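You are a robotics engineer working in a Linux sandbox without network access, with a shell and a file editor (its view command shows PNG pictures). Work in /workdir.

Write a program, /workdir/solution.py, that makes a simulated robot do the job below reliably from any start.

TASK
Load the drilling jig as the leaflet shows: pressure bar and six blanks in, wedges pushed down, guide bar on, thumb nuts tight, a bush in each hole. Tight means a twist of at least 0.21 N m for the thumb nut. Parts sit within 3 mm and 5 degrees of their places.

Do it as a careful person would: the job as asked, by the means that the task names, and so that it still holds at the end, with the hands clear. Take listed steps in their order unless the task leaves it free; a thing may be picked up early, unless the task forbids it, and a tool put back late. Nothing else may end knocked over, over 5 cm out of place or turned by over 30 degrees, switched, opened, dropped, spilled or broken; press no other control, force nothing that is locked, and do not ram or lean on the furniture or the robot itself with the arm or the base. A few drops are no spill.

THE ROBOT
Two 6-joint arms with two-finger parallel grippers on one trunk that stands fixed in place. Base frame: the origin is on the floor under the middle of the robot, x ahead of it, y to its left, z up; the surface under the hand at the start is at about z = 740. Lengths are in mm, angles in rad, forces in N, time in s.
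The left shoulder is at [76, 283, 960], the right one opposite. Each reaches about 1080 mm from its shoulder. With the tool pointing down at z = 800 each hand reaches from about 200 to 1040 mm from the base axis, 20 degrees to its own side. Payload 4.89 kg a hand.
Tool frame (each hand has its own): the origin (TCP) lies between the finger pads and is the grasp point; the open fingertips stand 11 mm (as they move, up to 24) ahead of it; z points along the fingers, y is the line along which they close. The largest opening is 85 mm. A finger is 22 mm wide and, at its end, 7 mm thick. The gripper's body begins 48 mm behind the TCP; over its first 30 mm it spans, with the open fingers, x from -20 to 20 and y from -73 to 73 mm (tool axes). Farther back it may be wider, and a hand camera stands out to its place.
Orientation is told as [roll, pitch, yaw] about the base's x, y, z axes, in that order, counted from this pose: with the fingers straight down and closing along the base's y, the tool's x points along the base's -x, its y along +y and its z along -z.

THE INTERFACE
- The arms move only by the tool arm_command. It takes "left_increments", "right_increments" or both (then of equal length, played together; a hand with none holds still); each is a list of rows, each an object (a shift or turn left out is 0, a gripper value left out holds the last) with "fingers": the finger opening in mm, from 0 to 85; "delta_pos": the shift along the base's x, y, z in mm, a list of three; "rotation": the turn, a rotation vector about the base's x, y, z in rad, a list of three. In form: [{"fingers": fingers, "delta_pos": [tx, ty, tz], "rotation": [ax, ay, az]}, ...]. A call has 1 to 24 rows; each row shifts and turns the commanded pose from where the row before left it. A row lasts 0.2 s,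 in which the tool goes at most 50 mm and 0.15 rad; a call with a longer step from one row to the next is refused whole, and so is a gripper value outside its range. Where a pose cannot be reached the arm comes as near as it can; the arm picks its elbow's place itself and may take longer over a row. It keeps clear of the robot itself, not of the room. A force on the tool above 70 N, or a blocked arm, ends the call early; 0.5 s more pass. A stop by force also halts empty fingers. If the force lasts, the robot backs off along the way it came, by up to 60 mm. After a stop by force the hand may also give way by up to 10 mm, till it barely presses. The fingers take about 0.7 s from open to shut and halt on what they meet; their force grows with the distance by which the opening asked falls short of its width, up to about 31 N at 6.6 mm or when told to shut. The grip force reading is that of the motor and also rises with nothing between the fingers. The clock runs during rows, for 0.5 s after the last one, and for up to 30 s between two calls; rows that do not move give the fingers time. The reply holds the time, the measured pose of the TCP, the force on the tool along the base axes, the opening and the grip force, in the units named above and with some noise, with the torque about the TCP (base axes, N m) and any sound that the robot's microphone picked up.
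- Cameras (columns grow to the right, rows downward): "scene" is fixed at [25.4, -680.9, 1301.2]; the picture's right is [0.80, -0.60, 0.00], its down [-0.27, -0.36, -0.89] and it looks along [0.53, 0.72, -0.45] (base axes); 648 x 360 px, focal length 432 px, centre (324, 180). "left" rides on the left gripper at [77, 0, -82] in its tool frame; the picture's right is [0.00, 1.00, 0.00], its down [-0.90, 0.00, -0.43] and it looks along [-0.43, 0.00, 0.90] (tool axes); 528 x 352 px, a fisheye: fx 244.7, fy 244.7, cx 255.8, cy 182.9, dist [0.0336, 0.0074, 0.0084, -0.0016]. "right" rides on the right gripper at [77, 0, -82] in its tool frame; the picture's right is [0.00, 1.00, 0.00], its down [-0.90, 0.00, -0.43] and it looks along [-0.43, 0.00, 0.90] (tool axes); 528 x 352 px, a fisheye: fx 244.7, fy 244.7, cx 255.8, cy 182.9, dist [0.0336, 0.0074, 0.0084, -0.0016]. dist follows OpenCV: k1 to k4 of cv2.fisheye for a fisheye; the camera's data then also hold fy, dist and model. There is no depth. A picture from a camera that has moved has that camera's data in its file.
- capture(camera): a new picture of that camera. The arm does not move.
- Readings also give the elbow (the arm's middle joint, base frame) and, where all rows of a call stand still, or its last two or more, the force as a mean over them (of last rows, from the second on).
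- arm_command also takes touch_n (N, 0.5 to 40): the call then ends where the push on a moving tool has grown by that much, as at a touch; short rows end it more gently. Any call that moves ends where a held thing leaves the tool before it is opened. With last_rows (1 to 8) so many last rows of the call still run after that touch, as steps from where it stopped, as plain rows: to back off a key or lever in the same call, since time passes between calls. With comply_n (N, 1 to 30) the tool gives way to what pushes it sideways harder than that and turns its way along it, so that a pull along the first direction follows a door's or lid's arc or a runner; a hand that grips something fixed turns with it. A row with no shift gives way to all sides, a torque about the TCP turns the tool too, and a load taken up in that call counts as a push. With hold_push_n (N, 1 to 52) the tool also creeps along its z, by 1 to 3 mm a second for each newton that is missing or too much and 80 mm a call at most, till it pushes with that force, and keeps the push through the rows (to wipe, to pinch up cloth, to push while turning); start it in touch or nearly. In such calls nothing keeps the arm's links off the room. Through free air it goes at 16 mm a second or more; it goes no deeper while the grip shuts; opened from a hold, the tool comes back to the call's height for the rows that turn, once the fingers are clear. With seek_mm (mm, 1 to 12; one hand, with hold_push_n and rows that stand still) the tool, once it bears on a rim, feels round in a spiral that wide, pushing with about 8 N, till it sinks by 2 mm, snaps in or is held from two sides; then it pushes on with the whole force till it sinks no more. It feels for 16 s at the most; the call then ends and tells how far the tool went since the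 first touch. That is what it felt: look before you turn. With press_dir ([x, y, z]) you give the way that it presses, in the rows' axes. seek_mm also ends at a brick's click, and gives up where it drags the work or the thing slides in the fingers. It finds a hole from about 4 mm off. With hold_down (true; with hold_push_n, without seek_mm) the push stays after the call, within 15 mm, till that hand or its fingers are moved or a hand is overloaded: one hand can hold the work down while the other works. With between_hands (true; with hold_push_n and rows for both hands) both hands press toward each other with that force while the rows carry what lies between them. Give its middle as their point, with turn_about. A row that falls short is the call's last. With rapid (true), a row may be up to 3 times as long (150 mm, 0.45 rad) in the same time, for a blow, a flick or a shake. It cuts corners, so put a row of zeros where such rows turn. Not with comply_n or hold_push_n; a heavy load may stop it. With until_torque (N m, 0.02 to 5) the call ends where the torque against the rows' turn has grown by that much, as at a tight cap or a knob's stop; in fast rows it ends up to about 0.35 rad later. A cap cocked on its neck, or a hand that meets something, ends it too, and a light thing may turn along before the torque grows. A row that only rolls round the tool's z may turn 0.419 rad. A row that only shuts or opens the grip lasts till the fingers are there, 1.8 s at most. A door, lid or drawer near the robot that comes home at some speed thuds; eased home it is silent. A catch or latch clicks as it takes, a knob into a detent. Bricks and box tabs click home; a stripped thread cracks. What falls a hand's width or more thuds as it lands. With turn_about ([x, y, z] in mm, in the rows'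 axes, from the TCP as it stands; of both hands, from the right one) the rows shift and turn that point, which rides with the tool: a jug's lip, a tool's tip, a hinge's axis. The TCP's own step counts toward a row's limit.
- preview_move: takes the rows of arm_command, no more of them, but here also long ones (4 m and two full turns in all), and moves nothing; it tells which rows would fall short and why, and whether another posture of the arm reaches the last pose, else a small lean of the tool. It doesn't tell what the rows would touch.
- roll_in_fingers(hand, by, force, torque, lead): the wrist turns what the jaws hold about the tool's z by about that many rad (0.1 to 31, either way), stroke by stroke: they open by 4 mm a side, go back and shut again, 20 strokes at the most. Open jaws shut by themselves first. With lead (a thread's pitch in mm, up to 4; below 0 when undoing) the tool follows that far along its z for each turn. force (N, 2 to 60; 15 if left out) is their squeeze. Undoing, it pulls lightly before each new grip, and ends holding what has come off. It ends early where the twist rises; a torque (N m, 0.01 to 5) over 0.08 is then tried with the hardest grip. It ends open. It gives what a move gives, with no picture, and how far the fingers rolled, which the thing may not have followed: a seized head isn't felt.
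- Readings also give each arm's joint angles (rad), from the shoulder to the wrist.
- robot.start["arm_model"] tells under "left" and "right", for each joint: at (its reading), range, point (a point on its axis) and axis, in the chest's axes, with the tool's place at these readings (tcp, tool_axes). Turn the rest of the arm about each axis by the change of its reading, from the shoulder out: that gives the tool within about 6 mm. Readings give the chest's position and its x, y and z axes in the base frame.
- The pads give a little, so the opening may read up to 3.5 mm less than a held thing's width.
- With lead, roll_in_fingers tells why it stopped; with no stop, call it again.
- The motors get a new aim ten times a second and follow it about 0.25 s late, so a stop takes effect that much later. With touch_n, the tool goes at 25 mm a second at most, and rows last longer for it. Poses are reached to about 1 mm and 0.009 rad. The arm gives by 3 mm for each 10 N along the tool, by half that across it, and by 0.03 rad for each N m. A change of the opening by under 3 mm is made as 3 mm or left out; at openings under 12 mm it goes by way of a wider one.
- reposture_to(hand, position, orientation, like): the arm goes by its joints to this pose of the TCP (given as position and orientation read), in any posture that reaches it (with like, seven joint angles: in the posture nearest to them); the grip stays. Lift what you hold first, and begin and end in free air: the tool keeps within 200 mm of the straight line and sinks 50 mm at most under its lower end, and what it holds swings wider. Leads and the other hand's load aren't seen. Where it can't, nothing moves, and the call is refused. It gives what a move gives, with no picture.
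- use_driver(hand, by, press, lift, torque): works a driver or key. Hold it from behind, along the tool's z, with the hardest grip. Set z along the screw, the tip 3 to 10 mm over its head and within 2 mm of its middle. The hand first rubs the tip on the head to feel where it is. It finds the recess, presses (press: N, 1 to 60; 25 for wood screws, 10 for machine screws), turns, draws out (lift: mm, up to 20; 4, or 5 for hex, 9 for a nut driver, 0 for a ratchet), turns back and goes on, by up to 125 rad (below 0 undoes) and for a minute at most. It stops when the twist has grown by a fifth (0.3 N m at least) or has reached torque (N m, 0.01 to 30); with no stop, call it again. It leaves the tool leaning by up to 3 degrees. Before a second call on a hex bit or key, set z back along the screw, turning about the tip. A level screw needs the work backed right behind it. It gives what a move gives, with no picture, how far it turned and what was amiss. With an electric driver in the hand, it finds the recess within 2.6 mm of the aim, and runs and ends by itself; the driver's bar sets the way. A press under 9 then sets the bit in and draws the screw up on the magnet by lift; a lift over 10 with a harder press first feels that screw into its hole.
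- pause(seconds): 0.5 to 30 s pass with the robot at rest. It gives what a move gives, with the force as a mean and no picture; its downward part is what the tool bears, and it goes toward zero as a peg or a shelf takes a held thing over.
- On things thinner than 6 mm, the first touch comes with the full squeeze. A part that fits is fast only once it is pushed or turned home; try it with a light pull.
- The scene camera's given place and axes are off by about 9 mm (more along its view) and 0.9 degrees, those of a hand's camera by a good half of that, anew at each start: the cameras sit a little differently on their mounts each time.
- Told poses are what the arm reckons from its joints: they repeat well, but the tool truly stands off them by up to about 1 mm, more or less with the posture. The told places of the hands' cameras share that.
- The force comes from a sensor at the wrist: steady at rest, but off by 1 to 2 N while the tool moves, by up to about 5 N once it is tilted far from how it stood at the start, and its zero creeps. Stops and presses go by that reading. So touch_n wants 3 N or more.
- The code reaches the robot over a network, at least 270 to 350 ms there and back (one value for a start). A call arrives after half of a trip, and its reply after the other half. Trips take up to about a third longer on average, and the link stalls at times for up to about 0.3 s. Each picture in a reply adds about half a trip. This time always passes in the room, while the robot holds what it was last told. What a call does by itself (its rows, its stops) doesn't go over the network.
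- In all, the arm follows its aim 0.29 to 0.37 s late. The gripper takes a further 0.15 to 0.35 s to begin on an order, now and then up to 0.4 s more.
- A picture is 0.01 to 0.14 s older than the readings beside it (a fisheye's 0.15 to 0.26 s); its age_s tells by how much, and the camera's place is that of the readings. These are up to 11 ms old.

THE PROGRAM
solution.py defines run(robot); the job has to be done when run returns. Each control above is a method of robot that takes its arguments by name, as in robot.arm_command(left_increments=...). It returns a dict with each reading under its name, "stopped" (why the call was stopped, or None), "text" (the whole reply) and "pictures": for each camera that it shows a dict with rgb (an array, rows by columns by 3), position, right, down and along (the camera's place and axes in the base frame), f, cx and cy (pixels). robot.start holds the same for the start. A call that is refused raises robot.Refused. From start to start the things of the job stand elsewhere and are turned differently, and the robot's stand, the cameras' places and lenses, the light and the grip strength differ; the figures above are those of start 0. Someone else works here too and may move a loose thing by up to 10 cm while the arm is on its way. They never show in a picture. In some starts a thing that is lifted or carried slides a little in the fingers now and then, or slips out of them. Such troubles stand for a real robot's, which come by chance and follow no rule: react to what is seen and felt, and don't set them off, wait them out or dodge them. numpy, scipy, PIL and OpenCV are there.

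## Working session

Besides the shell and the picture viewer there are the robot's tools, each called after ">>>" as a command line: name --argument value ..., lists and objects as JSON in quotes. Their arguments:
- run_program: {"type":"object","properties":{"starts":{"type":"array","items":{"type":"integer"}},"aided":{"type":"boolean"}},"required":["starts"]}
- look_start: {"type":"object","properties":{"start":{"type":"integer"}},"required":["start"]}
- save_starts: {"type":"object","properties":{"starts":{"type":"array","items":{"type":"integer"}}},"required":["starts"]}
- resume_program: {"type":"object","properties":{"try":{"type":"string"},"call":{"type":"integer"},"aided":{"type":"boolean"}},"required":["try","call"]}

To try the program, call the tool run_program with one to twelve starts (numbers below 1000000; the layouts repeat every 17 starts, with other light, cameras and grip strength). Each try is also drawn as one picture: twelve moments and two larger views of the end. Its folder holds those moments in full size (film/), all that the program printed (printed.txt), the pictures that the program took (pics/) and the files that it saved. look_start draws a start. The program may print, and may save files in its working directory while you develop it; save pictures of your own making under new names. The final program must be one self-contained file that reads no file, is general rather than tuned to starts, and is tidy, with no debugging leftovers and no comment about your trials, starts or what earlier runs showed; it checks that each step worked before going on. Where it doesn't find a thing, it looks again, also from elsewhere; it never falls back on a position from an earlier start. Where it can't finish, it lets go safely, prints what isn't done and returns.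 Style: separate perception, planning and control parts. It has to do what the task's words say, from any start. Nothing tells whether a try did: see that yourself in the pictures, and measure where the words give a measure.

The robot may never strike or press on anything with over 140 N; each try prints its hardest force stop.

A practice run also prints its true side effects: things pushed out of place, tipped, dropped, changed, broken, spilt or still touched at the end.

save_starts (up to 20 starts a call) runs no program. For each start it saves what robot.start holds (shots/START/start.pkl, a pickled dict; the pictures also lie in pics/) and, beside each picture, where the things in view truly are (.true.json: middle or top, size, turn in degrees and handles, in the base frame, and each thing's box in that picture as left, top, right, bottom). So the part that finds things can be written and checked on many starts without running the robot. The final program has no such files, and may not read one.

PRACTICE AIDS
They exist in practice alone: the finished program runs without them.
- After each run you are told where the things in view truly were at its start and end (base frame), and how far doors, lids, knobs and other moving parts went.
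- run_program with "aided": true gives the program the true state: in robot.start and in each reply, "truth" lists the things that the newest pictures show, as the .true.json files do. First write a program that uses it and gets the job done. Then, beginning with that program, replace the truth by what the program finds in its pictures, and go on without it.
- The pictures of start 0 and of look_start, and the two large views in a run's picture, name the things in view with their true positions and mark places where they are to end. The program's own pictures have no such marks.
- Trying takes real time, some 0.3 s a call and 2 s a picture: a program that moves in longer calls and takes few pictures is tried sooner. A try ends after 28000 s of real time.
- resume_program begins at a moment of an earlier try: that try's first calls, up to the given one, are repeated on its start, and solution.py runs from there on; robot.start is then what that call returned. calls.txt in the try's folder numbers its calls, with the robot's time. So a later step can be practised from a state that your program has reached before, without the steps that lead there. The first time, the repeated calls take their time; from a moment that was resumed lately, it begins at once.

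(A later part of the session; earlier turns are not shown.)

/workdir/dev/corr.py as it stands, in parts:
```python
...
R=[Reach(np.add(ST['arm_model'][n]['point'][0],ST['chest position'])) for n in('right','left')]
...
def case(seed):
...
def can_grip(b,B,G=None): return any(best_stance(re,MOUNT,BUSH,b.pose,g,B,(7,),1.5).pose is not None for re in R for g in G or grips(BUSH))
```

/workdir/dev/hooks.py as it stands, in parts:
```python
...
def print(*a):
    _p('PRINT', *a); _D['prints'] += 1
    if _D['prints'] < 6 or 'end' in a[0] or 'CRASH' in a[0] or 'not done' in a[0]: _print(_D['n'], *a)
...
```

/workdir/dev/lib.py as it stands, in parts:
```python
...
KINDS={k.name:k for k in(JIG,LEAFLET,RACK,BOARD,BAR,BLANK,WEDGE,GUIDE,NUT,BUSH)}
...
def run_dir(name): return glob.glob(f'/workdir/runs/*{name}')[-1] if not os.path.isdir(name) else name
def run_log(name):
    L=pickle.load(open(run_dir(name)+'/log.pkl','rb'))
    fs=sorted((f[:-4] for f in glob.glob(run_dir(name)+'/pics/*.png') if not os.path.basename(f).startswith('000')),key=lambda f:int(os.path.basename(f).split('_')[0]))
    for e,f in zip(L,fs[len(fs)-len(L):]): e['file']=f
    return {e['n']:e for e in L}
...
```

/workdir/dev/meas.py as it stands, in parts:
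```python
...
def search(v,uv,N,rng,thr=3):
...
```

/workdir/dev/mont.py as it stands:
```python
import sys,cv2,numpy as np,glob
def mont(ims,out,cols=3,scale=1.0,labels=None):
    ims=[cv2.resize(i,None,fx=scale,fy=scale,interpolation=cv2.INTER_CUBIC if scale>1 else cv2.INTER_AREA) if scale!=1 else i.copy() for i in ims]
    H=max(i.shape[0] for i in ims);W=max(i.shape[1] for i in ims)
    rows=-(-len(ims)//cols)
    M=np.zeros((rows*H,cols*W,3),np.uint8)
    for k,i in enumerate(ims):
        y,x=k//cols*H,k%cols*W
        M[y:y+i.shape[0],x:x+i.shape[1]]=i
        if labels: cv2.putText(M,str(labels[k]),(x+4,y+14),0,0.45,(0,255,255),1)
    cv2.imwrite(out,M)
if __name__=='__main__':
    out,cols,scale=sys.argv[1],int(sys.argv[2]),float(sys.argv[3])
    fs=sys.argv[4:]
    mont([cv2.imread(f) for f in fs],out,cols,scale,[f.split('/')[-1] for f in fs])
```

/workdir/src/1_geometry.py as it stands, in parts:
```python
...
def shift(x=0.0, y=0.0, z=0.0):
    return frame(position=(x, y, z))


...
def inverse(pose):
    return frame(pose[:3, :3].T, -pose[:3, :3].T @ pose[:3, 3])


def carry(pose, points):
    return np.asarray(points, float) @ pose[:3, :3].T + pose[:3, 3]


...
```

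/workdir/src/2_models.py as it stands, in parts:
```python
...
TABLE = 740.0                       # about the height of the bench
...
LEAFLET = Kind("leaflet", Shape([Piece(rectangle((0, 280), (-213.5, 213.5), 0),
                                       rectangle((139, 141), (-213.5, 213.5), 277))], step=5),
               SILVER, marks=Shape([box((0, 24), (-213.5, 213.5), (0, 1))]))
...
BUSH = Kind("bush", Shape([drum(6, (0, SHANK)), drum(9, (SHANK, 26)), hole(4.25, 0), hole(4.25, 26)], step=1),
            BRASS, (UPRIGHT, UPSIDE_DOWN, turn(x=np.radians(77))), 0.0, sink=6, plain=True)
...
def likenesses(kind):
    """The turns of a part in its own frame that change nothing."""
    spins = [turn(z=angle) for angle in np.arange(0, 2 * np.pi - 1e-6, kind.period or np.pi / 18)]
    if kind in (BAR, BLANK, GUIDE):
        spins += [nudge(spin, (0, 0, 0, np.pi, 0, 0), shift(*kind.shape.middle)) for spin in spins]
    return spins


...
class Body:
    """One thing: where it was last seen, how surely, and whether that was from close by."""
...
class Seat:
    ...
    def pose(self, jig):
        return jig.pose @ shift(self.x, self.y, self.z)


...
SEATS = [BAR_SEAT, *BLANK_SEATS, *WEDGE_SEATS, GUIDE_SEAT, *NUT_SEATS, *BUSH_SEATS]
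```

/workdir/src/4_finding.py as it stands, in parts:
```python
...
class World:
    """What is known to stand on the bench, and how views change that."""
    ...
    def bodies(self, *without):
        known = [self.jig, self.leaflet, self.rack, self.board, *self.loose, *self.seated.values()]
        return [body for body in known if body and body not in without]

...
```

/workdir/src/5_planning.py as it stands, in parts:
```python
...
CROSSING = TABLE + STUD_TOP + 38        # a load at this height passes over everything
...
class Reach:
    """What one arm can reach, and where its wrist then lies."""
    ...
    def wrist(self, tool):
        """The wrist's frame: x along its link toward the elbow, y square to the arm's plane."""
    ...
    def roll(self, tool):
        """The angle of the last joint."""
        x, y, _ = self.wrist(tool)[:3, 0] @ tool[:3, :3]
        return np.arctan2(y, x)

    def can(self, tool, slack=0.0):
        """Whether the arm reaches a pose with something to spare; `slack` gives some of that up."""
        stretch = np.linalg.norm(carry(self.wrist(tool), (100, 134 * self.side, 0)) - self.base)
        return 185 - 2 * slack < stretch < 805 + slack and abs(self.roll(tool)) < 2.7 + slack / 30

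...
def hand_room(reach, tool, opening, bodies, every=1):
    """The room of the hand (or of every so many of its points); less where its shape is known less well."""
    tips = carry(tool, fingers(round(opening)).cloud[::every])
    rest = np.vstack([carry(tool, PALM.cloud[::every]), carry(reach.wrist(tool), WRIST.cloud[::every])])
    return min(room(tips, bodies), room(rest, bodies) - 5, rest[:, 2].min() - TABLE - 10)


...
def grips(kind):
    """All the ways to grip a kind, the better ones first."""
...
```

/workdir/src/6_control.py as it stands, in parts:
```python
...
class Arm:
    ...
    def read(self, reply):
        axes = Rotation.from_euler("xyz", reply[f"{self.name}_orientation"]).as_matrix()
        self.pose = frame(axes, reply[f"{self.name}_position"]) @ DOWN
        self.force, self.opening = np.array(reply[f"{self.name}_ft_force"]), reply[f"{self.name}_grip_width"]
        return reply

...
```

```bash
cd /workdir && for s in 125 126 127; do echo "=== $s"; grep -n "SLIP\|AGAIN\|strays\|NOPLAN\|PRINT\|foreign\|PLAN" runs/062_start$s/log.txt | cut -c1-230 | awk '/SLIP guide/{f=1} f' | head -32; done
```

```text
=== 125
190:[247 628s] SLIP guide bar [146.5  -6.3 198.6]
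191:[247 628s] PRINT trouble: the right arm did not arrive: the held thing left the tool
251:[255 645s] strays guide bar 0.87[ 708. -305.  747.]z-1.0 0.87[ 708. -305.  747.]z1.0 0.87[ 708. -305.  747.]z1.0 0.87[ 708. -305.  747.]z1.0 err[-0.7 -0.1 -0.8] tilt0
260:[255 645s] AGAIN guide bar missing 1 [] TRUTH [([275.0, 21.0, 7.0], 0)]
262:[268 687s] strays guide bar  
264:[268 687s] AGAIN guide bar missing 1 [] TRUTH [([275.0, 21.0, 7.0], 0)]
267:[285 722s] AGAIN guide bar missing 1 [] TRUTH [([275.0, 21.0, 7.0], 0)]
270:[303 765s] AGAIN guide bar missing 1 [] TRUTH [([275.0, 21.0, 7.0], 0)]
273:[321 808s] AGAIN guide bar missing 1 [] TRUTH [([275.0, 21.0, 7.0], 0)]
275:[334 841s] strays guide bar 0.90[ 708. -305.  748.]z-1.0 0.90[ 708. -305.  748.]z-1.0 0.90[ 708. -305.  748.]z-1.0 0.90[ 708. -305.  748.]z1.0 err[-0.6  0.2 -0. ] tilt0
277:[334 841s] AGAIN guide bar missing 1 [] TRUTH [([275.0, 21.0, 7.0], 0)]
279:[345 896s] strays guide bar  
281:[345 896s] AGAIN guide bar missing 1 [] TRUTH [([275.0, 21.0, 7.0], 0)]
282:[345 896s] PRINT trouble: no guide bar is to be found
284:[358 927s] strays guide bar  
286:[358 927s] AGAIN guide bar missing 1 [] TRUTH [([275.0, 21.0, 7.0], 0)]
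289:[375 962s]    foreign True [835.9 111.3 755. ]
290:[375 962s] AGAIN guide bar missing 1 [] TRUTH [([275.0, 21.0, 7.0], 0)]
293:[393 1006s] AGAIN guide bar missing 1 [] TRUTH [([275.0, 21.0, 7.0], 0)]
296:[411 1047s] AGAIN guide bar missing 1 [] TRUTH [([275.0, 21.0, 7.0], 0)]
298:[424 1080s] strays guide bar 0.89[ 708. -305.  748.]z-1.0 0.89[ 708. -305.  748.]z-1.0 0.89[ 708. -305.  748.]z1.0 0.89[ 708. -305.  748.]z1.0 err[-0.6  0.3 -0.1] tilt0
300:[424 1080s] AGAIN guide bar missing 1 [] TRUTH [([275.0, 21.0, 7.0], 0)]
302:[435 1129s] strays guide bar  
304:[435 1129s] AGAIN guide bar missing 1 [] TRUTH [([275.0, 21.0, 7.0], 0)]
305:[435 1129s] PRINT trouble: no guide bar is to be found
307:[448 1160s] strays guide bar  
309:[448 1160s] AGAIN guide bar missing 1 [] TRUTH [([275.0, 21.0, 7.0], 0)]
312:[465 1195s]    foreign True [836.1 114.6 755. ]
313:[465 1195s] AGAIN guide bar missing 1 [] TRUTH [([275.0, 21.0, 7.0], 0)]
316:[483 1238s] AGAIN guide bar missing 1 [] TRUTH [([275.0, 21.0, 7.0], 0)]
319:[501 1280s] AGAIN guide bar missing 1 [] TRUTH [([275.0, 21.0, 7.0], 0)]
321:[514 1314s] strays guide bar 0.90[ 708. -305.  748.]z-1.0 0.90[ 708. -305.  748.]z-1.0 0.90[ 708. -305.  748.]z-1.0 0.90[ 708. -305.  748.]z-1.0 err[-0.5  0.3 -0.5] tilt0
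=== 126
195:[258 639s] SLIP guide bar [  0.1   0.1 186.2]
196:[258 639s] PRINT trouble: the right arm did not arrive: the held thing left the tool
256:[266 653s] strays guide bar 0.90[688. -31. 889.]z1.0 0.90[688. -31. 889.]z-1.0 0.90[688. -31. 889.]z-1.0 0.80[688. -65. 889.]z1.0 err[0.2 0.2 0.6] tilt0
265:[266 653s]    foreign False [688.1 -30.7 888.6]
266:[266 653s] AGAIN guide bar missing 0 ['0.90[688. -31. 889.] err[0.1 0.3 0.6] tilt0'] TRUTH 
267:[266 653s] PLAN guide bar 0 right seat from [688.1 -30.7 888.6] cost 0.0 0.3 0.3 yaw 90>90 slant 0>0 open 44 40
271:[273 689s] PRINT trouble: the right hand does not hold the guide bar as it should
331:[281 703s] strays guide bar 0.80[687. -64. 889.]z-1.0 0.80[687. -64. 889.]z-1.0 0.80[687. -64. 889.]z-1.0 0.80[687. -64. 889.]z1.0 err[  0.4 -33.4   1.1] tilt0
340:[281 703s]    foreign False [687.3 -30.4 889. ]
341:[281 703s] AGAIN guide bar missing 0 ['0.90[687. -30. 889.] err[0.3 0.6 1. ] tilt0'] TRUTH 
342:[281 703s] PLAN guide bar 0 right seat from [687.3 -30.4 889. ] cost 0.0 0.3 0.3 yaw 90>90 slant 1>0 open 44 40
352:[297 758s] PLAN thumb nut -135.1 right seat from [ 814.9 -314.   750. ] cost 0.0 0.1 0.2 yaw 5>0 slant 0>0 open 43.7 39.7
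369:[314 959s] PLAN thumb nut 135.1 right seat from [ 741.  -425.8  750. ] cost 0.0 0.1 0.2 yaw -46>-45 slant 0>0 open 43.7 39.7
386:[331 1163s] PLAN bush -85 right seat from [ 420. -480.  753.] cost 0.0 0.1 0.3 yaw -30>0 slant 0>0 open 32 28
391:[342 1187s] SLIP bush [ 93.6 -89.7 191.9]
392:[342 1187s] PRINT trouble: the right arm did not arrive: the held thing left the tool
442:[350 1204s] strays bush 0.69[ 596. -174.  756.]z-1.0 0.67[ 596. -175.  751.]z1.0 0.65[ 596. -174.  750.]z1.0 0.37[ 663. -123.  817.]z0.2 err[-0.5  0.8  3.1] tilt180
448:[350 1204s]    foreign False [ 595.6 -174.4  753. ]
449:[350 1204s] AGAIN bush missing 0 ['0.67[ 506. -344.  753.] err[-0.3  0.4  0. ] tilt0', '0.66[802. -45. 753.] err[-0.3  0.3  0. ] tilt0', '0.63[ 579. -324.  753.] err[0.4 0.1 0. ] tilt0', '0.60[ 600. -380.  753.] err[0.2 0.6 0.
450:[350 1204s] PLAN bush  right put_aside from [ 595.6 -174.4  753. ] cost 2.8 0.4 0.5 yaw 0>0 slant 38>52 open 26 22
473:[369 1262s] strays bush 0.63[ 533. -480.  749.]z0.2 0.63[ 533. -480.  750.]z0.2 0.63[ 533. -480.  750.]z0.2 0.63[ 533. -480.  750.]z0.2 err[-0.3  0.6  1.3] tilt77
479:[369 1262s]    foreign False [ 532.7 -480.3  748.7]
480:[369 1262s] AGAIN bush missing 0 ['0.67[ 506. -344.  753.] err[-0.3  0.4  0. ] tilt0', '0.66[802. -45. 753.] err[-0.3  0.3  0. ] tilt0', '0.63[ 579. -324.  753.] err[0.4 0.1 0. ] tilt0', '0.60[ 600. -380.  753.] err[0.2 0.6 0.
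481:[369 1262s] PLAN bush -85 right seat from [ 505.7 -343.6  753. ] cost 0.0 0.1 0.3 yaw -10>0 slant 0>0 open 32 28
486:[380 1290s] SLIP bush [ 23.1 -49.1 191.7]
487:[380 1290s] PRINT trouble: the right arm did not arrive: the held thing left the tool
537:[388 1307s] strays bush 0.61[565. -55. 750.]z0.2 0.61[565. -55. 749.]z0.2 0.58[572. -57. 746.]z1.0 0.50[572. -56. 754.]z-1.0 err[-0.7  0.4  1.5] tilt77
543:[388 1307s]    foreign False [565.2 -54.6 748.7]
544:[388 1307s] AGAIN bush missing 0 ['0.66[802. -45. 753.] err[-0.3  0.3  0. ] tilt0', '0.63[ 579. -324.  753.] err[0.4 0.1 0. ] tilt0', '0.60[ 600. -380.  753.] err[0.2 0.6 0. ] tilt0', '0.52[ 866. -305.  753.] err[-0.6  0.5  0.
545:[388 1307s] PLAN bush -85 right seat from [801.7 -44.7 753. ] cost 0.0 0.1 0.3 yaw 60>50 slant 0>0 open 32 28
557:[406 1362s] PLAN bush  right put_aside from [ 532.7 -480.3  748.7] cost 0.7 0.3 0.4 yaw 2>0 slant 32>45 open 32 28
563:[419 1395s] PLAN bush -51 right seat from [ 530. -480.  753.] cost 0.0 0.1 0.4 yaw -20>50 slant 0>0 open 32 28
=== 127
315:[391 989s] SLIP guide bar [ 55.7  -7.3 198.5]
316:[391 989s] PRINT trouble: the right arm did not arrive: the held thing left the tool
376:[399 1004s] strays guide bar 0.59[ 428. -147.  759.]z-0.7 0.57[ 432. -141.  752.]z-1.0 0.56[ 458. -149.  789.]z-0.5 0.56[ 443. -164.  762.]z0.6 err[ 0.4 -6.4 11.4] tilt0
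385:[399 1004s]    foreign False [ 428.4 -147.4  759.4]
386:[399 1004s] AGAIN guide bar missing 0 ['0.50[ 428. -147.  759.] err[ 0.4 -6.4 11.4] tilt0'] TRUTH 
387:[399 1004s] PLAN guide bar 0 right seat from [ 428.4 -147.4  759.4] cost 0.7 0.5 0.3 yaw 79>90 slant 48>0 open 44 40
448:[409 1041s] strays guide bar 0.95[ 428. -140.  747.]z1.0 0.95[ 428. -140.  747.]z1.0 0.95[ 428. -140.  747.]z-1.0 0.95[ 428. -140.  747.]z-1.0 err[ 0.1  0.6 -0.6] tilt0
457:[409 1041s] AGAIN guide bar missing 1 [] TRUTH [([162.0, -210.0, 7.0], 0)]
459:[422 1082s] strays guide bar 0.85[ 428. -140.  747.]z-1.0 0.85[ 428. -140.  747.]z-1.0 0.85[ 428. -140.  748.]z1.0 0.61[ 434. -138.  757.]z1.0 err[ 0.3  0.6 -0.6] tilt0
461:[422 1082s]    foreign False [ 434.  -138.3  757.5]
462:[422 1082s] AGAIN guide bar missing 0 ['0.52[ 434. -138.  757.] err[6.  2.7 9.5] tilt0'] TRUTH 
463:[422 1082s] PLAN guide bar 0 right seat from [ 434.  -138.3  757.5] cost 0.0 0.2 0.3 yaw 102>90 slant 0>0 open 44 40
524:[431 1126s] strays guide bar 0.94[ 428. -140.  748.]z-1.0 0.94[ 428. -140.  748.]z1.0 0.94[ 428. -140.  748.]z1.0 0.94[ 428. -140.  748.]z-1.0 err[-0.1  0.6 -0.5] tilt0
533:[431 1126s] AGAIN guide bar missing 1 [] TRUTH [([162.0, -210.0, 7.0], 0)]
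535:[444 1167s] strays guide bar 0.85[ 428. -140.  748.]z-1.0 0.85[ 428. -140.  748.]z1.0 0.85[ 428. -140.  748.]z-1.0 0.69[ 436. -173.  748.]z-1.0 err[ 0.3  0.6 -0.3] tilt0
537:[444 1167s]    foreign False [ 437.3 -167.4  753.3]
538:[444 1167s] AGAIN guide bar missing 0 ['0.49[ 437. -167.  753.] err[  9.3 -26.4   5.3] tilt0'] TRUTH 
539:[444 1167s] PLAN guide bar 0 right seat from [ 437.3 -167.4  753.3] cost 0.0 0.2 0.3 yaw 102>90 slant 0>0 open 44 40
600:[453 1212s] strays guide bar 0.94[ 428. -140.  747.]z-1.0 0.94[ 428. -140.  747.]z1.0 0.94[ 428. -140.  747.]z-1.0 0.94[ 428. -140.  747.]z1.0 err[ 0.   0.5 -0.7] tilt0
609:[453 1212s] AGAIN guide bar missing 1 [] TRUTH [([162.0, -210.0, 7.0], 0)]
611:[466 1253s] strays guide bar 0.85[ 428. -140.  748.]z-1.0 0.85[ 428. -140.  748.]z-1.0 0.85[ 428. -140.  748.]z1.0 0.85[ 428. -140.  748.]z-1.0 err[ 0.3  0.6 -0.4] tilt0
613:[466 1253s] AGAIN guide bar missing 1 [] TRUTH [([162.0, -210.0, 7.0], 0)]
616:[483 1308s] AGAIN guide bar missing 1 [] TRUTH [([162.0, -210.0, 7.0], 0)]
619:[501 1350s]    foreign False [ 434.5 -139.3  755. ]
620:[501 1350s] AGAIN guide bar missing 0 ['0.48[ 434. -139.  755.] err[6.5 1.7 7. ] tilt0'] TRUTH 
680:[508 1375s] strays guide bar 0.78[ 421. -107.  747.]z1.0 0.78[ 421. -107.  747.]z-1.0 0.78[ 421. -107.  747.]z-1.0 0.78[ 421. -107.  747.]z-1.0 err[-7.3 33.7 -0.9] tilt0
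689:[508 1375s] AGAIN guide bar missing 1 [] TRUTH [([162.0, -210.0, 7.0], 0)]
691:[521 1416s] strays guide bar 0.85[ 428. -140.  747.]z-1.0 0.85[ 428. -140.  747.]z-1.0 0.85[ 428. -140.  748.]z1.0 0.85[ 428. -140.  748.]z1.0 err[ 0.3  0.6 -0.5] tilt0
693:[521 1416s] AGAIN guide bar missing 1 [] TRUTH [([162.0, -210.0, 7.0], 0)]
696:[538 1470s] AGAIN guide bar missing 1 [] TRUTH [([162.0, -210.0, 7.0], 0)]
699:[556 1513s]    foreign False [ 434.  -138.9  755. ]
700:[556 1513s] AGAIN guide bar missing 0 ['0.48[ 434. -139.  755.] err[6.  2.1 7. ] tilt0'] TRUTH 
```

```bash
cd /workdir && cat > /tmp/t.py <<'EOF'
import glob,re
for f in sorted(glob.glob('runs/0[345]*/log.txt')):
    L=open(f).read().split('\n')
    for i,l in enumerate(L):
        if 'left the tool' in l and '!' in l:
            plan=next((x for x in L[i::-1] if 'PLAN' in x),'')
            nxt=next((x for x in L[i:] if 'PLAN' in x),'')
            prev=[x.split(']')[1].strip()[:14] for x in L[max(0,i-2):i]]
            print(f[5:18],l[:11],re.search(r'row \d+',l).group(),'thud' in l,'|',plan[11:75],'|',prev,'|',nxt[11:75])
EOF
python3 /tmp/t.py; ls -d runs/0[345]*/log.txt | wc -l; grep -h "trouble" runs/05[89]_*/printed.txt | cut -c1-130
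```

```text
032_start45/l [225 575s]  row 6 False | PLAN guide bar 0 right seat from [ 678.6 -189.9  748. ] cost 1.4 | ['gave [689.4  1', 'feel True rest'] | 
032_start46/l [348 1216s] row 9 True |  PLAN bush 85 right seat from [ 787.8 -213.4  753. ] cost 0.0 0. | ['fit1 bush 0.70', 'feel False res'] |  PLAN bush  right put_aside from [ 808.5 -148.5  748.7] cost 0.8
032_start56/l [354 1172s] row 5 False |  PLAN bush -17 left seat from [787.5  64.3 753. ] cost 0.0 0.2 0 | ['fit1 bush 0.71', 'feel False res'] |  PLAN bush -17 left seat from [786.2  63.5 753. ] cost 0.0 0.2 0
044_start50/l [213 552s]  row 6 False | PLAN guide bar 0 right seat from [ 619.  -149.7  748. ] cost 1.4 | ['fit1 guide bar', 'feel False res'] | PLAN guide bar 0 right seat from [ 619.1 -153.1  748. ] cost 0.0
044_start50/l [264 689s]  row 5 False | PLAN thumb nut -135.1 right seat from [ 403.5 -194.2  750. ] cos | ['! arm_command ', 'PRINT trouble:'] | PLAN thumb nut -135.1 right seat from [ 685.4 -331.5  750. ] cos
044_start55/l [50 127s]   row 4 True | AN bush  right put_aside from [716.3 -22.5 753. ] cost 0.0 0.1 0 | ['fit1 bush 0.73', 'feel False res'] | LAN bush  right put_aside from [718.3 -34.2 748.7] cost 0.9 0.5 
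048_start58/l [235 581s]  row 8 False | PLAN guide bar 0 right seat from [ 623.4 -231.3  748. ] cost 0.0 | ['fit1 guide bar', 'feel False res'] | PLAN guide bar 0 right seat from [ 622.3 -234.2  748. ] cost 0.0
049_start50/l [47 128s]   row 6 False | AN pressure bar 0 right seat from [404.5  61.1 765. ] cost 0.0 0 | ['fit1 pressure ', 'feel False res'] | LAN pressure bar 0 right seat from [404.6  60.5 765. ] cost 0.0 
049_start50/l [351 1212s] row 8 False |  PLAN bush 51 right seat from [ 599.6 -321.7  753. ] cost 0.0 0. | ['fit1 bush 0.80', 'feel False res'] |  PLAN bush 51 right seat from [ 757.3 -303.8  753. ] cost 0.0 0.
056_start109/ [342 1185s] row 6 True |  PLAN bush 17 right seat from [ 579.6 -324.5  753. ] cost 0.0 0. | ['feel False res', 'feel False res'] |  PLAN bush 17 right seat from [ 599.7 -381.5  753. ] cost 0.0 0.
056_start110/ [310 775s]  row 6 False | PLAN guide bar 0 right seat from [ 609.7 -205.3  748. ] cost 0.0 | ['fit1 guide bar', 'feel False res'] | PLAN guide bar 0 right seat from [ 608.6 -206.4  748. ] cost 0.0
056_start110/ [377 1261s] row 11 True |  PLAN bush -85 right seat from [ 570. -480.  753.] cost 0.0 0.1  | ['feel False res', 'feel False res'] |  PLAN bush -85 right seat from [ 627.2 -383.9  753. ] cost 0.0 0
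056_start114/ [311 1114s] row 4 False |  PLAN bush -17 right seat from [ 721.8 -241.   753. ] cost 0.0 0 | ['feel False res', 'feel False res'] |  PLAN bush -17 right seat from [ 787.8 -213.6  753. ] cost 0.0 0
79
trouble: the right hand does not hold the bush as it should
trouble: there is no room to grip the bush
trouble: there is no room to grip the bush
trouble: there is no room to grip the bush
trouble: there is no room to grip the bush
trouble: there is no room to grip the bush
trouble: the right hand does not hold the guide bar as it should
trouble: the right arm did not arrive: stopped in row 14 (right hand): the held thing left the tool; the commanded pose is now the
trouble: the right arm did not arrive: stopped in row 6 (right hand): the held thing left the tool; the commanded pose is now the 
trouble: the right hand does not hold the bush as it should
trouble: the right hand does not hold the bush as it should
trouble: the fingers met something over the guide bar
trouble: the guide bar is not to be brought to the jig
trouble: the guide bar is not to be brought to the jig
trouble: the right hand does not hold the guide bar as it should
trouble: the guide bar is not to be brought to the jig
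trouble: the right hand does not hold the bush as it should
trouble: the right hand does not hold the bush as it should
trouble: the right arm did not arrive: stopped in row 9 (right hand): the held thing left the tool; the commanded pose is now the 
trouble: the right arm did not arrive: stopped in row 7 (right hand): the held thing left the tool; the commanded pose is now the 
trouble: the right arm did not arrive: stopped in row 12 (right hand): the held thing left the tool; the commanded pose is now the
trouble: no pressure bar is to be found
trouble: no pressure bar is to be found
trouble: no pressure bar is to be found
trouble: the right hand does not hold the guide bar as it should
```

```bash
cd /workdir && grep -n "SLIP\|AGAIN\|strays\|NOPLAN\|PRINT\|foreign\|PLAN\|feel\|fit[0-9]" runs/062_start126/log.txt | cut -c1-200 | awk -F: '$1>563' | grep -v "fit3" | head -30
```

```text
564:[421 1398s]    fit1 bush 0.77 d[1.2 0.2 0. ] r[0. 0. 0.] err[0.2 0.2 0. ] tilt0
565:[423 1403s]    feel False rest[0.1 0.3 0.4] rot[ 0.2  0.2 -0.2] F[ 0.2 -0.8 -0.9] w32.5
566:[425 1407s]    feel False rest[-0.3  0.6  0.7] rot[ 0.2  0.2 -0.2] F[ 0.3 -1.  -1.8] w17.5
568:[428 1414s]    fit1 guide bar 0.89 d[-0.6  0.  -0.4] r[-0.   0.  -0.1] err[ 0.3  0.4 -0.2] tilt0
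569:[430 1420s]    feel True rest[ 0.1 -0.   4.4] rot[-0.1  0.1  0.1] F[ 0.7 -0.9 -0.1] w17.5
570:[433 1424s]    fit1 guide bar 0.89 d[-0.1  0.1  0.1] r[ 0. -0.  0.] err[ 0.2  0.5 -0.2] tilt0
571:[433 1424s]    fit1 bush 0.83 d[-0.2  0.2  0.8] r[ 0. -0.  0.] err[-0.1  0.7  0.1] tilt0
572:[433 1424s] PLAN bush  right put_aside from [565.2 -54.6 748.7] cost 0.8 0.1 0.1 yaw -16>-0 slant 13>13 open 32 28
573:[435 1434s]    fit1 bush 0.60 d[0.1 0.3 0. ] r[0.  0.4 0.1] err[-0.7  0.8  0.7] tilt77
574:[437 1438s]    feel False rest[-0.2 -0.3  0.1] rot[ 0.1 -0.   0.1] F[ 1.2  0.1 -0.7] w32.5
575:[439 1443s]    feel False rest[-0.3 -0.7 -0.3] rot[ 0.1 -0.   0.1] F[ 0.6  0.  -2. ] w18.0
577:[444 1453s]    feel True rest[0.3 0.2 1.1] rot[-0.  -0.2 -0.1] F[1.  0.1 0.1] w18.0
595:[452 1470s] strays bush 0.61[530. -62. 750.]z0.2 0.61[530. -62. 750.]z0.2 0.61[530. -62. 749.]z0.2 0.46[536. -62. 754.]z-1.0 err[-0.9 -0.2  1.8] tilt77
601:[452 1470s]    foreign False [530.3 -62.2 748.7]
602:[452 1470s] AGAIN bush missing 0 ['0.63[ 579. -324.  753.] err[0.4 0.1 0. ] tilt0', '0.60[ 600. -380.  753.] err[0.2 0.6 0. ] tilt0', '0.52[ 866. -305.  753.] err[-0.6  0.5  0. ] tilt0', '0.63[530
603:[452 1470s] PLAN bush  right put_aside from [530.3 -62.2 748.7] cost 0.8 0.1 0.1 yaw -3>0 slant 0>0 open 32 28
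604:[454 1483s]    fit1 bush 0.57 d[0.4 0.6 0. ] r[ 0.  -0.9 -0.2] err[-0.3  0.4  0.7] tilt77
605:[456 1488s]    feel False rest[-0.2 -0.1  0.3] rot[-0.1 -0.  -0.3] F[ 0.4 -0.8 -0.6] w32.5
606:[458 1492s]    feel False rest[-0.4  0.2 -0. ] rot[-0.1 -0.1  0.3] F[ 0.3 -0.9 -1.9] w17.5
608:[463 1502s]    feel True rest[0.3 0.2 0.6] rot[-0.1 -0.2 -0.1] F[ 0.5 -0.5 -0.2] w17.5
626:[471 1519s] strays bush 0.59[530. -60. 749.]z0.2 0.59[530. -60. 749.]z0.2 0.59[530. -60. 748.]z0.2 0.47[530. -60. 748.]z0.8 err[-0.4  0.1  1.5] tilt77
632:[471 1519s]    foreign False [529.7 -59.9 748.7]
633:[471 1519s] AGAIN bush missing 0 ['0.63[ 579. -324.  753.] err[0.4 0.1 0. ] tilt0', '0.60[ 600. -380.  753.] err[0.2 0.6 0. ] tilt0', '0.52[ 866. -305.  753.] err[-0.6  0.5  0. ] tilt0', '0.64[530
634:[471 1519s] PLAN bush  right put_aside from [529.7 -59.9 748.7] cost 0.8 0.1 0.1 yaw -1>0 slant 0>0 open 32 28
635:[473 1531s]    fit1 bush 0.62 d[0.4 0.2 0. ] r[-0.   0.4  0.1] err[0.1 0.3 0.7] tilt77
636:[475 1536s]    feel False rest[0.2 0.3 0.3] rot[-0.2  0.2 -0.1] F[ 0.5 -0.8 -0.6] w31.5
637:[477 1540s]    feel False rest[0.2 0.1 0.3] rot[ 0.3  0.3 -0.1] F[ 0.5 -0.5 -1.7] w17.5
639:[482 1550s]    feel False rest[ 0.3 -0.3  0.9] rot[0.  0.  0.2] F[-0.2 -1.1  1.9] w17.5
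657:[490 1567s] strays bush 0.61[530. -61. 749.]z0.2 0.61[530. -61. 749.]z0.2 0.61[530. -61. 749.]z0.2 0.47[536. -61. 752.]z-1.0 err[-0.8  0.3  1.2] tilt77
663:[490 1567s]    foreign False [530.3 -60.7 748.7]
```

```bash
cd /workdir && cat >> dev/lib.py <<'EOF'
def world_of(e):
    s=e['state']; w=World(); ub=lambda b:b and Body(KINDS[b[0]],b[1].copy(),b[2],True)
    for k,b in s['fix'].items(): setattr(w,k,ub(b))
    w.loose=[ub(b) for b in s['loose']]; w.seated={SEATS[i]:ub(b) for i,b in s['seated'].items()}; return w
def reaches_of(name):
    S=pickle.load(open(run_dir(name)+'/start.pkl','rb'))
    return {h:Reach(np.add(S['arm_model'][h]['point'][0],S['chest position'])) for h in ('right','left')}
EOF
cat > /tmp/t.py <<'EOF'
exec(open('/workdir/dev/lib.py').read())
L=run_log('062_start120'); e=L[max(L)]; w=world_of(e); R=reaches_of('062_start120')
part=w.loose[0]; print(part.middle,carry(inverse(w.jig.pose),part.middle),part.pose[:3,:3],w.leaflet.pose[:3,3],w.leaflet.middle)
B=w.bodies(part)
for h,reach in R.items():
  for g in grips(BUSH):
    if g.lean>1: continue
    best=(-99,)
    for l in likenesses(BUSH):
        tool=part.pose@l@g.tool
        if reach.can(tool):
            r=hand_room(reach,tool,g.width+7,B)
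            if r>best[0]: best=(r,[(b.kind.name,round(hand_room(reach,tool,g.width+7,[b]),1)) for b in B if hand_room(reach,tool,g.width+7,[b])<3],tool[:3,2])
    if best[0]>-2: print(h,round(np.degrees(g.lean)),round(g.cost,2),best)
EOF
python3 /tmp/t.py | head -40
```

```text
[764.13  26.   833.48] [-56.29  25.38  93.84] [[-0.72  0.7   0.  ]
 [-0.7  -0.72 -0.  ]
 [-0.   -0.    1.  ]] [901.57  64.03 740.  ] [1041.56   65.46  878.5 ]
right 15 0.58 (np.float64(-1.151708447296869), [('blank', np.float64(2.2)), ('guide bar', np.float64(-1.2))], array([-0.26, -0.02, -0.97]))
right 15 0.68 (np.float64(-0.27419740353855104), [('guide bar', np.float64(-0.3))], array([-0.26, -0.02, -0.97]))
right 15 0.68 (np.float64(-1.3285028685294265), [('guide bar', np.float64(-1.3))], array([-0.26,  0.03, -0.97]))
right 15 0.86 (np.float64(-0.6614555980792147), [('blank', np.float64(2.7)), ('guide bar', np.float64(-0.7))], array([-0.26, -0.02, -0.97]))
right 15 0.86 (np.float64(-1.7149445701226114), [('blank', np.float64(2.8)), ('guide bar', np.float64(-1.7))], array([-0.26,  0.03, -0.97]))
right 15 0.9 (np.float64(0.11284431952799423), [('guide bar', np.float64(0.1))], array([-0.26, -0.02, -0.97]))
right 15 0.9 (np.float64(-0.9422776384102463), [('guide bar', np.float64(-0.9))], array([-0.26,  0.03, -0.97]))
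left 15 0.58 (np.float64(-1.151708447296869), [('blank', np.float64(2.2)), ('guide bar', np.float64(-1.2))], array([-0.26, -0.02, -0.97]))
left 21 0.61 (np.float64(2.2364606932937914), [('blank', np.float64(2.2))], array([-0.36, -0.03, -0.93]))
left 15 0.68 (np.float64(-0.27419740353855104), [('guide bar', np.float64(-0.3))], array([-0.26, -0.02, -0.97]))
left 21 0.71 (np.float64(3.451488222526903), [], array([-0.36, -0.03, -0.93]))
left 15 0.86 (np.float64(-0.6614555980792147), [('blank', np.float64(2.7)), ('guide bar', np.float64(-0.7))], array([-0.26, -0.02, -0.97]))
left 21 0.89 (np.float64(2.915325696159128), [('blank', np.float64(2.9))], array([-0.36, -0.03, -0.93]))
left 15 0.9 (np.float64(0.11284431952799423), [('guide bar', np.float64(0.1))], array([-0.26, -0.02, -0.97]))
left 21 0.93 (np.float64(3.98743427742056), [], array([-0.36, -0.03, -0.93]))
```

```bash
cd /workdir && cat dev/corr.py; cat >> /tmp/t.py <<'EOF'
print('----')
reach=R['left']
def stretch(tool): return np.linalg.norm(carry(reach.wrist(tool),(100,134*reach.side,0))-reach.base)
for g in grips(BUSH):
    if abs(np.degrees(g.lean)-21)>1: continue
    for l in likenesses(BUSH):
        tool=part.pose@l@g.tool
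        if reach.can(tool) and hand_room(reach,tool,g.width+7,B)>1.5: print(round(g.cost,2),[round(stretch(shift(z=z)@tool)) for z in (0,35,70,123)],round(reach.roll(tool),2))
EOF
python3 /tmp/t.py | sed -n '/----/,$p'
```

```text
"""Lying bushes between the loaded jig and the leaflet."""
exec(open('/workdir/dev/lib.py').read())
ST=pickle.load(open('/workdir/runs/048_start57/start.pkl','rb')); MOUNT=next(iter(run_log('048_start57').values()))['mount']
R=[Reach(np.add(ST['arm_model'][n]['point'][0],ST['chest position'])) for n in('right','left')]
def gap(b,others):
    P=carry(b.pose,b.shape.cloud)
    return min(min(o.distance(P).min(),b.distance(carry(o.pose,o.shape.cloud[::3])).min()) for o in others)
def case(seed):
    if seed<0:
        p,B=pickle.load(open('/workdir/dev/case206.pkl','rb')); B=[Body(KINDS[k],q) for k,q in B]; return Body(BUSH,p),B,B[0]
    r=np.random.default_rng(seed); B=[b for b in bodies_of(seed%17) if b.kind in (JIG,LEAFLET,BOARD,RACK)]; jig=next(b for b in B if b.kind is JIG)
    B+=[Body(s.kind,s.pose(jig)) for s in SEATS[:-3]]
    while True:
        p=carry(jig.pose,(r.uniform(-170,170),r.uniform(45,170),0)); b=Body(BUSH,BUSH.resting(BUSH.rests[2],p[0],p[1],r.uniform(0,6.28)))
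        leaf=next(o for o in B if o.kind is LEAFLET)
        if gap(b,B)>0 and carry(inverse(leaf.pose),b.middle)[0]<0: return b,B,jig
def can_grip(b,B,G=None): return any(best_stance(re,MOUNT,BUSH,b.pose,g,B,(7,),1.5).pose is not None for re in R for g in G or grips(BUSH))
----
0.61 [799, 807, 816, 832] 0.35
0.71 [800, 808, 817, 833] 0.35
0.89 [800, 808, 817, 834] 0.35
0.93 [801, 808, 818, 834] 0.35
```

```bash
cd /workdir && cat > /tmp/t.py <<'EOF'
exec(open('/workdir/dev/corr.py').read())
for seed in range(-1+int(sys.argv[1]),120,2):
    b,B,jig=case(seed)
    if not can_grip(b,B):
        leaf=next(o for o in B if o.kind is LEAFLET); p=carry(inverse(jig.pose),b.middle); ax=(inverse(jig.pose)@b.pose)[:3,2]
        old=CROSSING; CROSSING=TABLE+30; low=can_grip(b,B); CROSSING=old
        noleaf=can_grip(b,[o for o in B if o is not leaf])
        print(seed,'jig',jig.pose[:2,3].round(),'at',p[:2].round(),'axis',round(np.degrees(np.arctan2(ax[1],ax[0]))),'leaf',round(-carry(inverse(leaf.pose),b.middle)[0]),'lowlift',low,'noleaf',noleaf,flush=True)
EOF
(timeout 550 python3 /tmp/t.py 0 > /tmp/s1.txt 2>&1 &  timeout 550 python3 /tmp/t.py 1 > /tmp/s2.txt 2>&1; wait); cat /tmp/s1.txt /tmp/s2.txt
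```

```text
-1 jig [738. -81.] at [38. 63.] axis 18 leaf 88 lowlift True noleaf False
3 jig [635.  25.] at [-141.   75.] axis -72 leaf 33 lowlift False noleaf True
13 jig [693.  20.] at [-81.  55.] axis -19 leaf 104 lowlift True noleaf False
25 jig [639.  17.] at [-75.  97.] axis 135 leaf 14 lowlift False noleaf True
27 jig [646.  20.] at [67. 84.] axis 44 leaf 21 lowlift False noleaf True
43 jig [639. -79.] at [52. 50.] axis 7 leaf 107 lowlift False noleaf False
59 jig [639.  17.] at [-42.  68.] axis 58 leaf 46 lowlift False noleaf True
71 jig [635.  25.] at [46. 71.] axis 16 leaf 21 lowlift False noleaf True
95 jig [646.  20.] at [-41.  96.] axis 172 leaf 21 lowlift False noleaf True
105 jig [635.  25.] at [-102.   78.] axis 117 leaf 26 lowlift False noleaf True
8 jig [639.  17.] at [-21.  92.] axis 39 leaf 25 lowlift False noleaf True
20 jig [635.  25.] at [-67.  54.] axis 19 leaf 47 lowlift False noleaf False
46 jig [691. -27.] at [138.  55.] axis 98 leaf 108 lowlift True noleaf False
54 jig [635.  25.] at [26. 56.] axis 164 leaf 37 lowlift False noleaf True
72 jig [637. -27.] at [-131.  134.] axis 112 leaf 13 lowlift False noleaf True
76 jig [639.  17.] at [75. 55.] axis 111 leaf 72 lowlift False noleaf True
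88 jig [635.  25.] at [-111.   84.] axis 74 leaf 21 lowlift False noleaf True
92 jig [688. -31.] at [34. 54.] axis 126 leaf 99 lowlift False noleaf False
```

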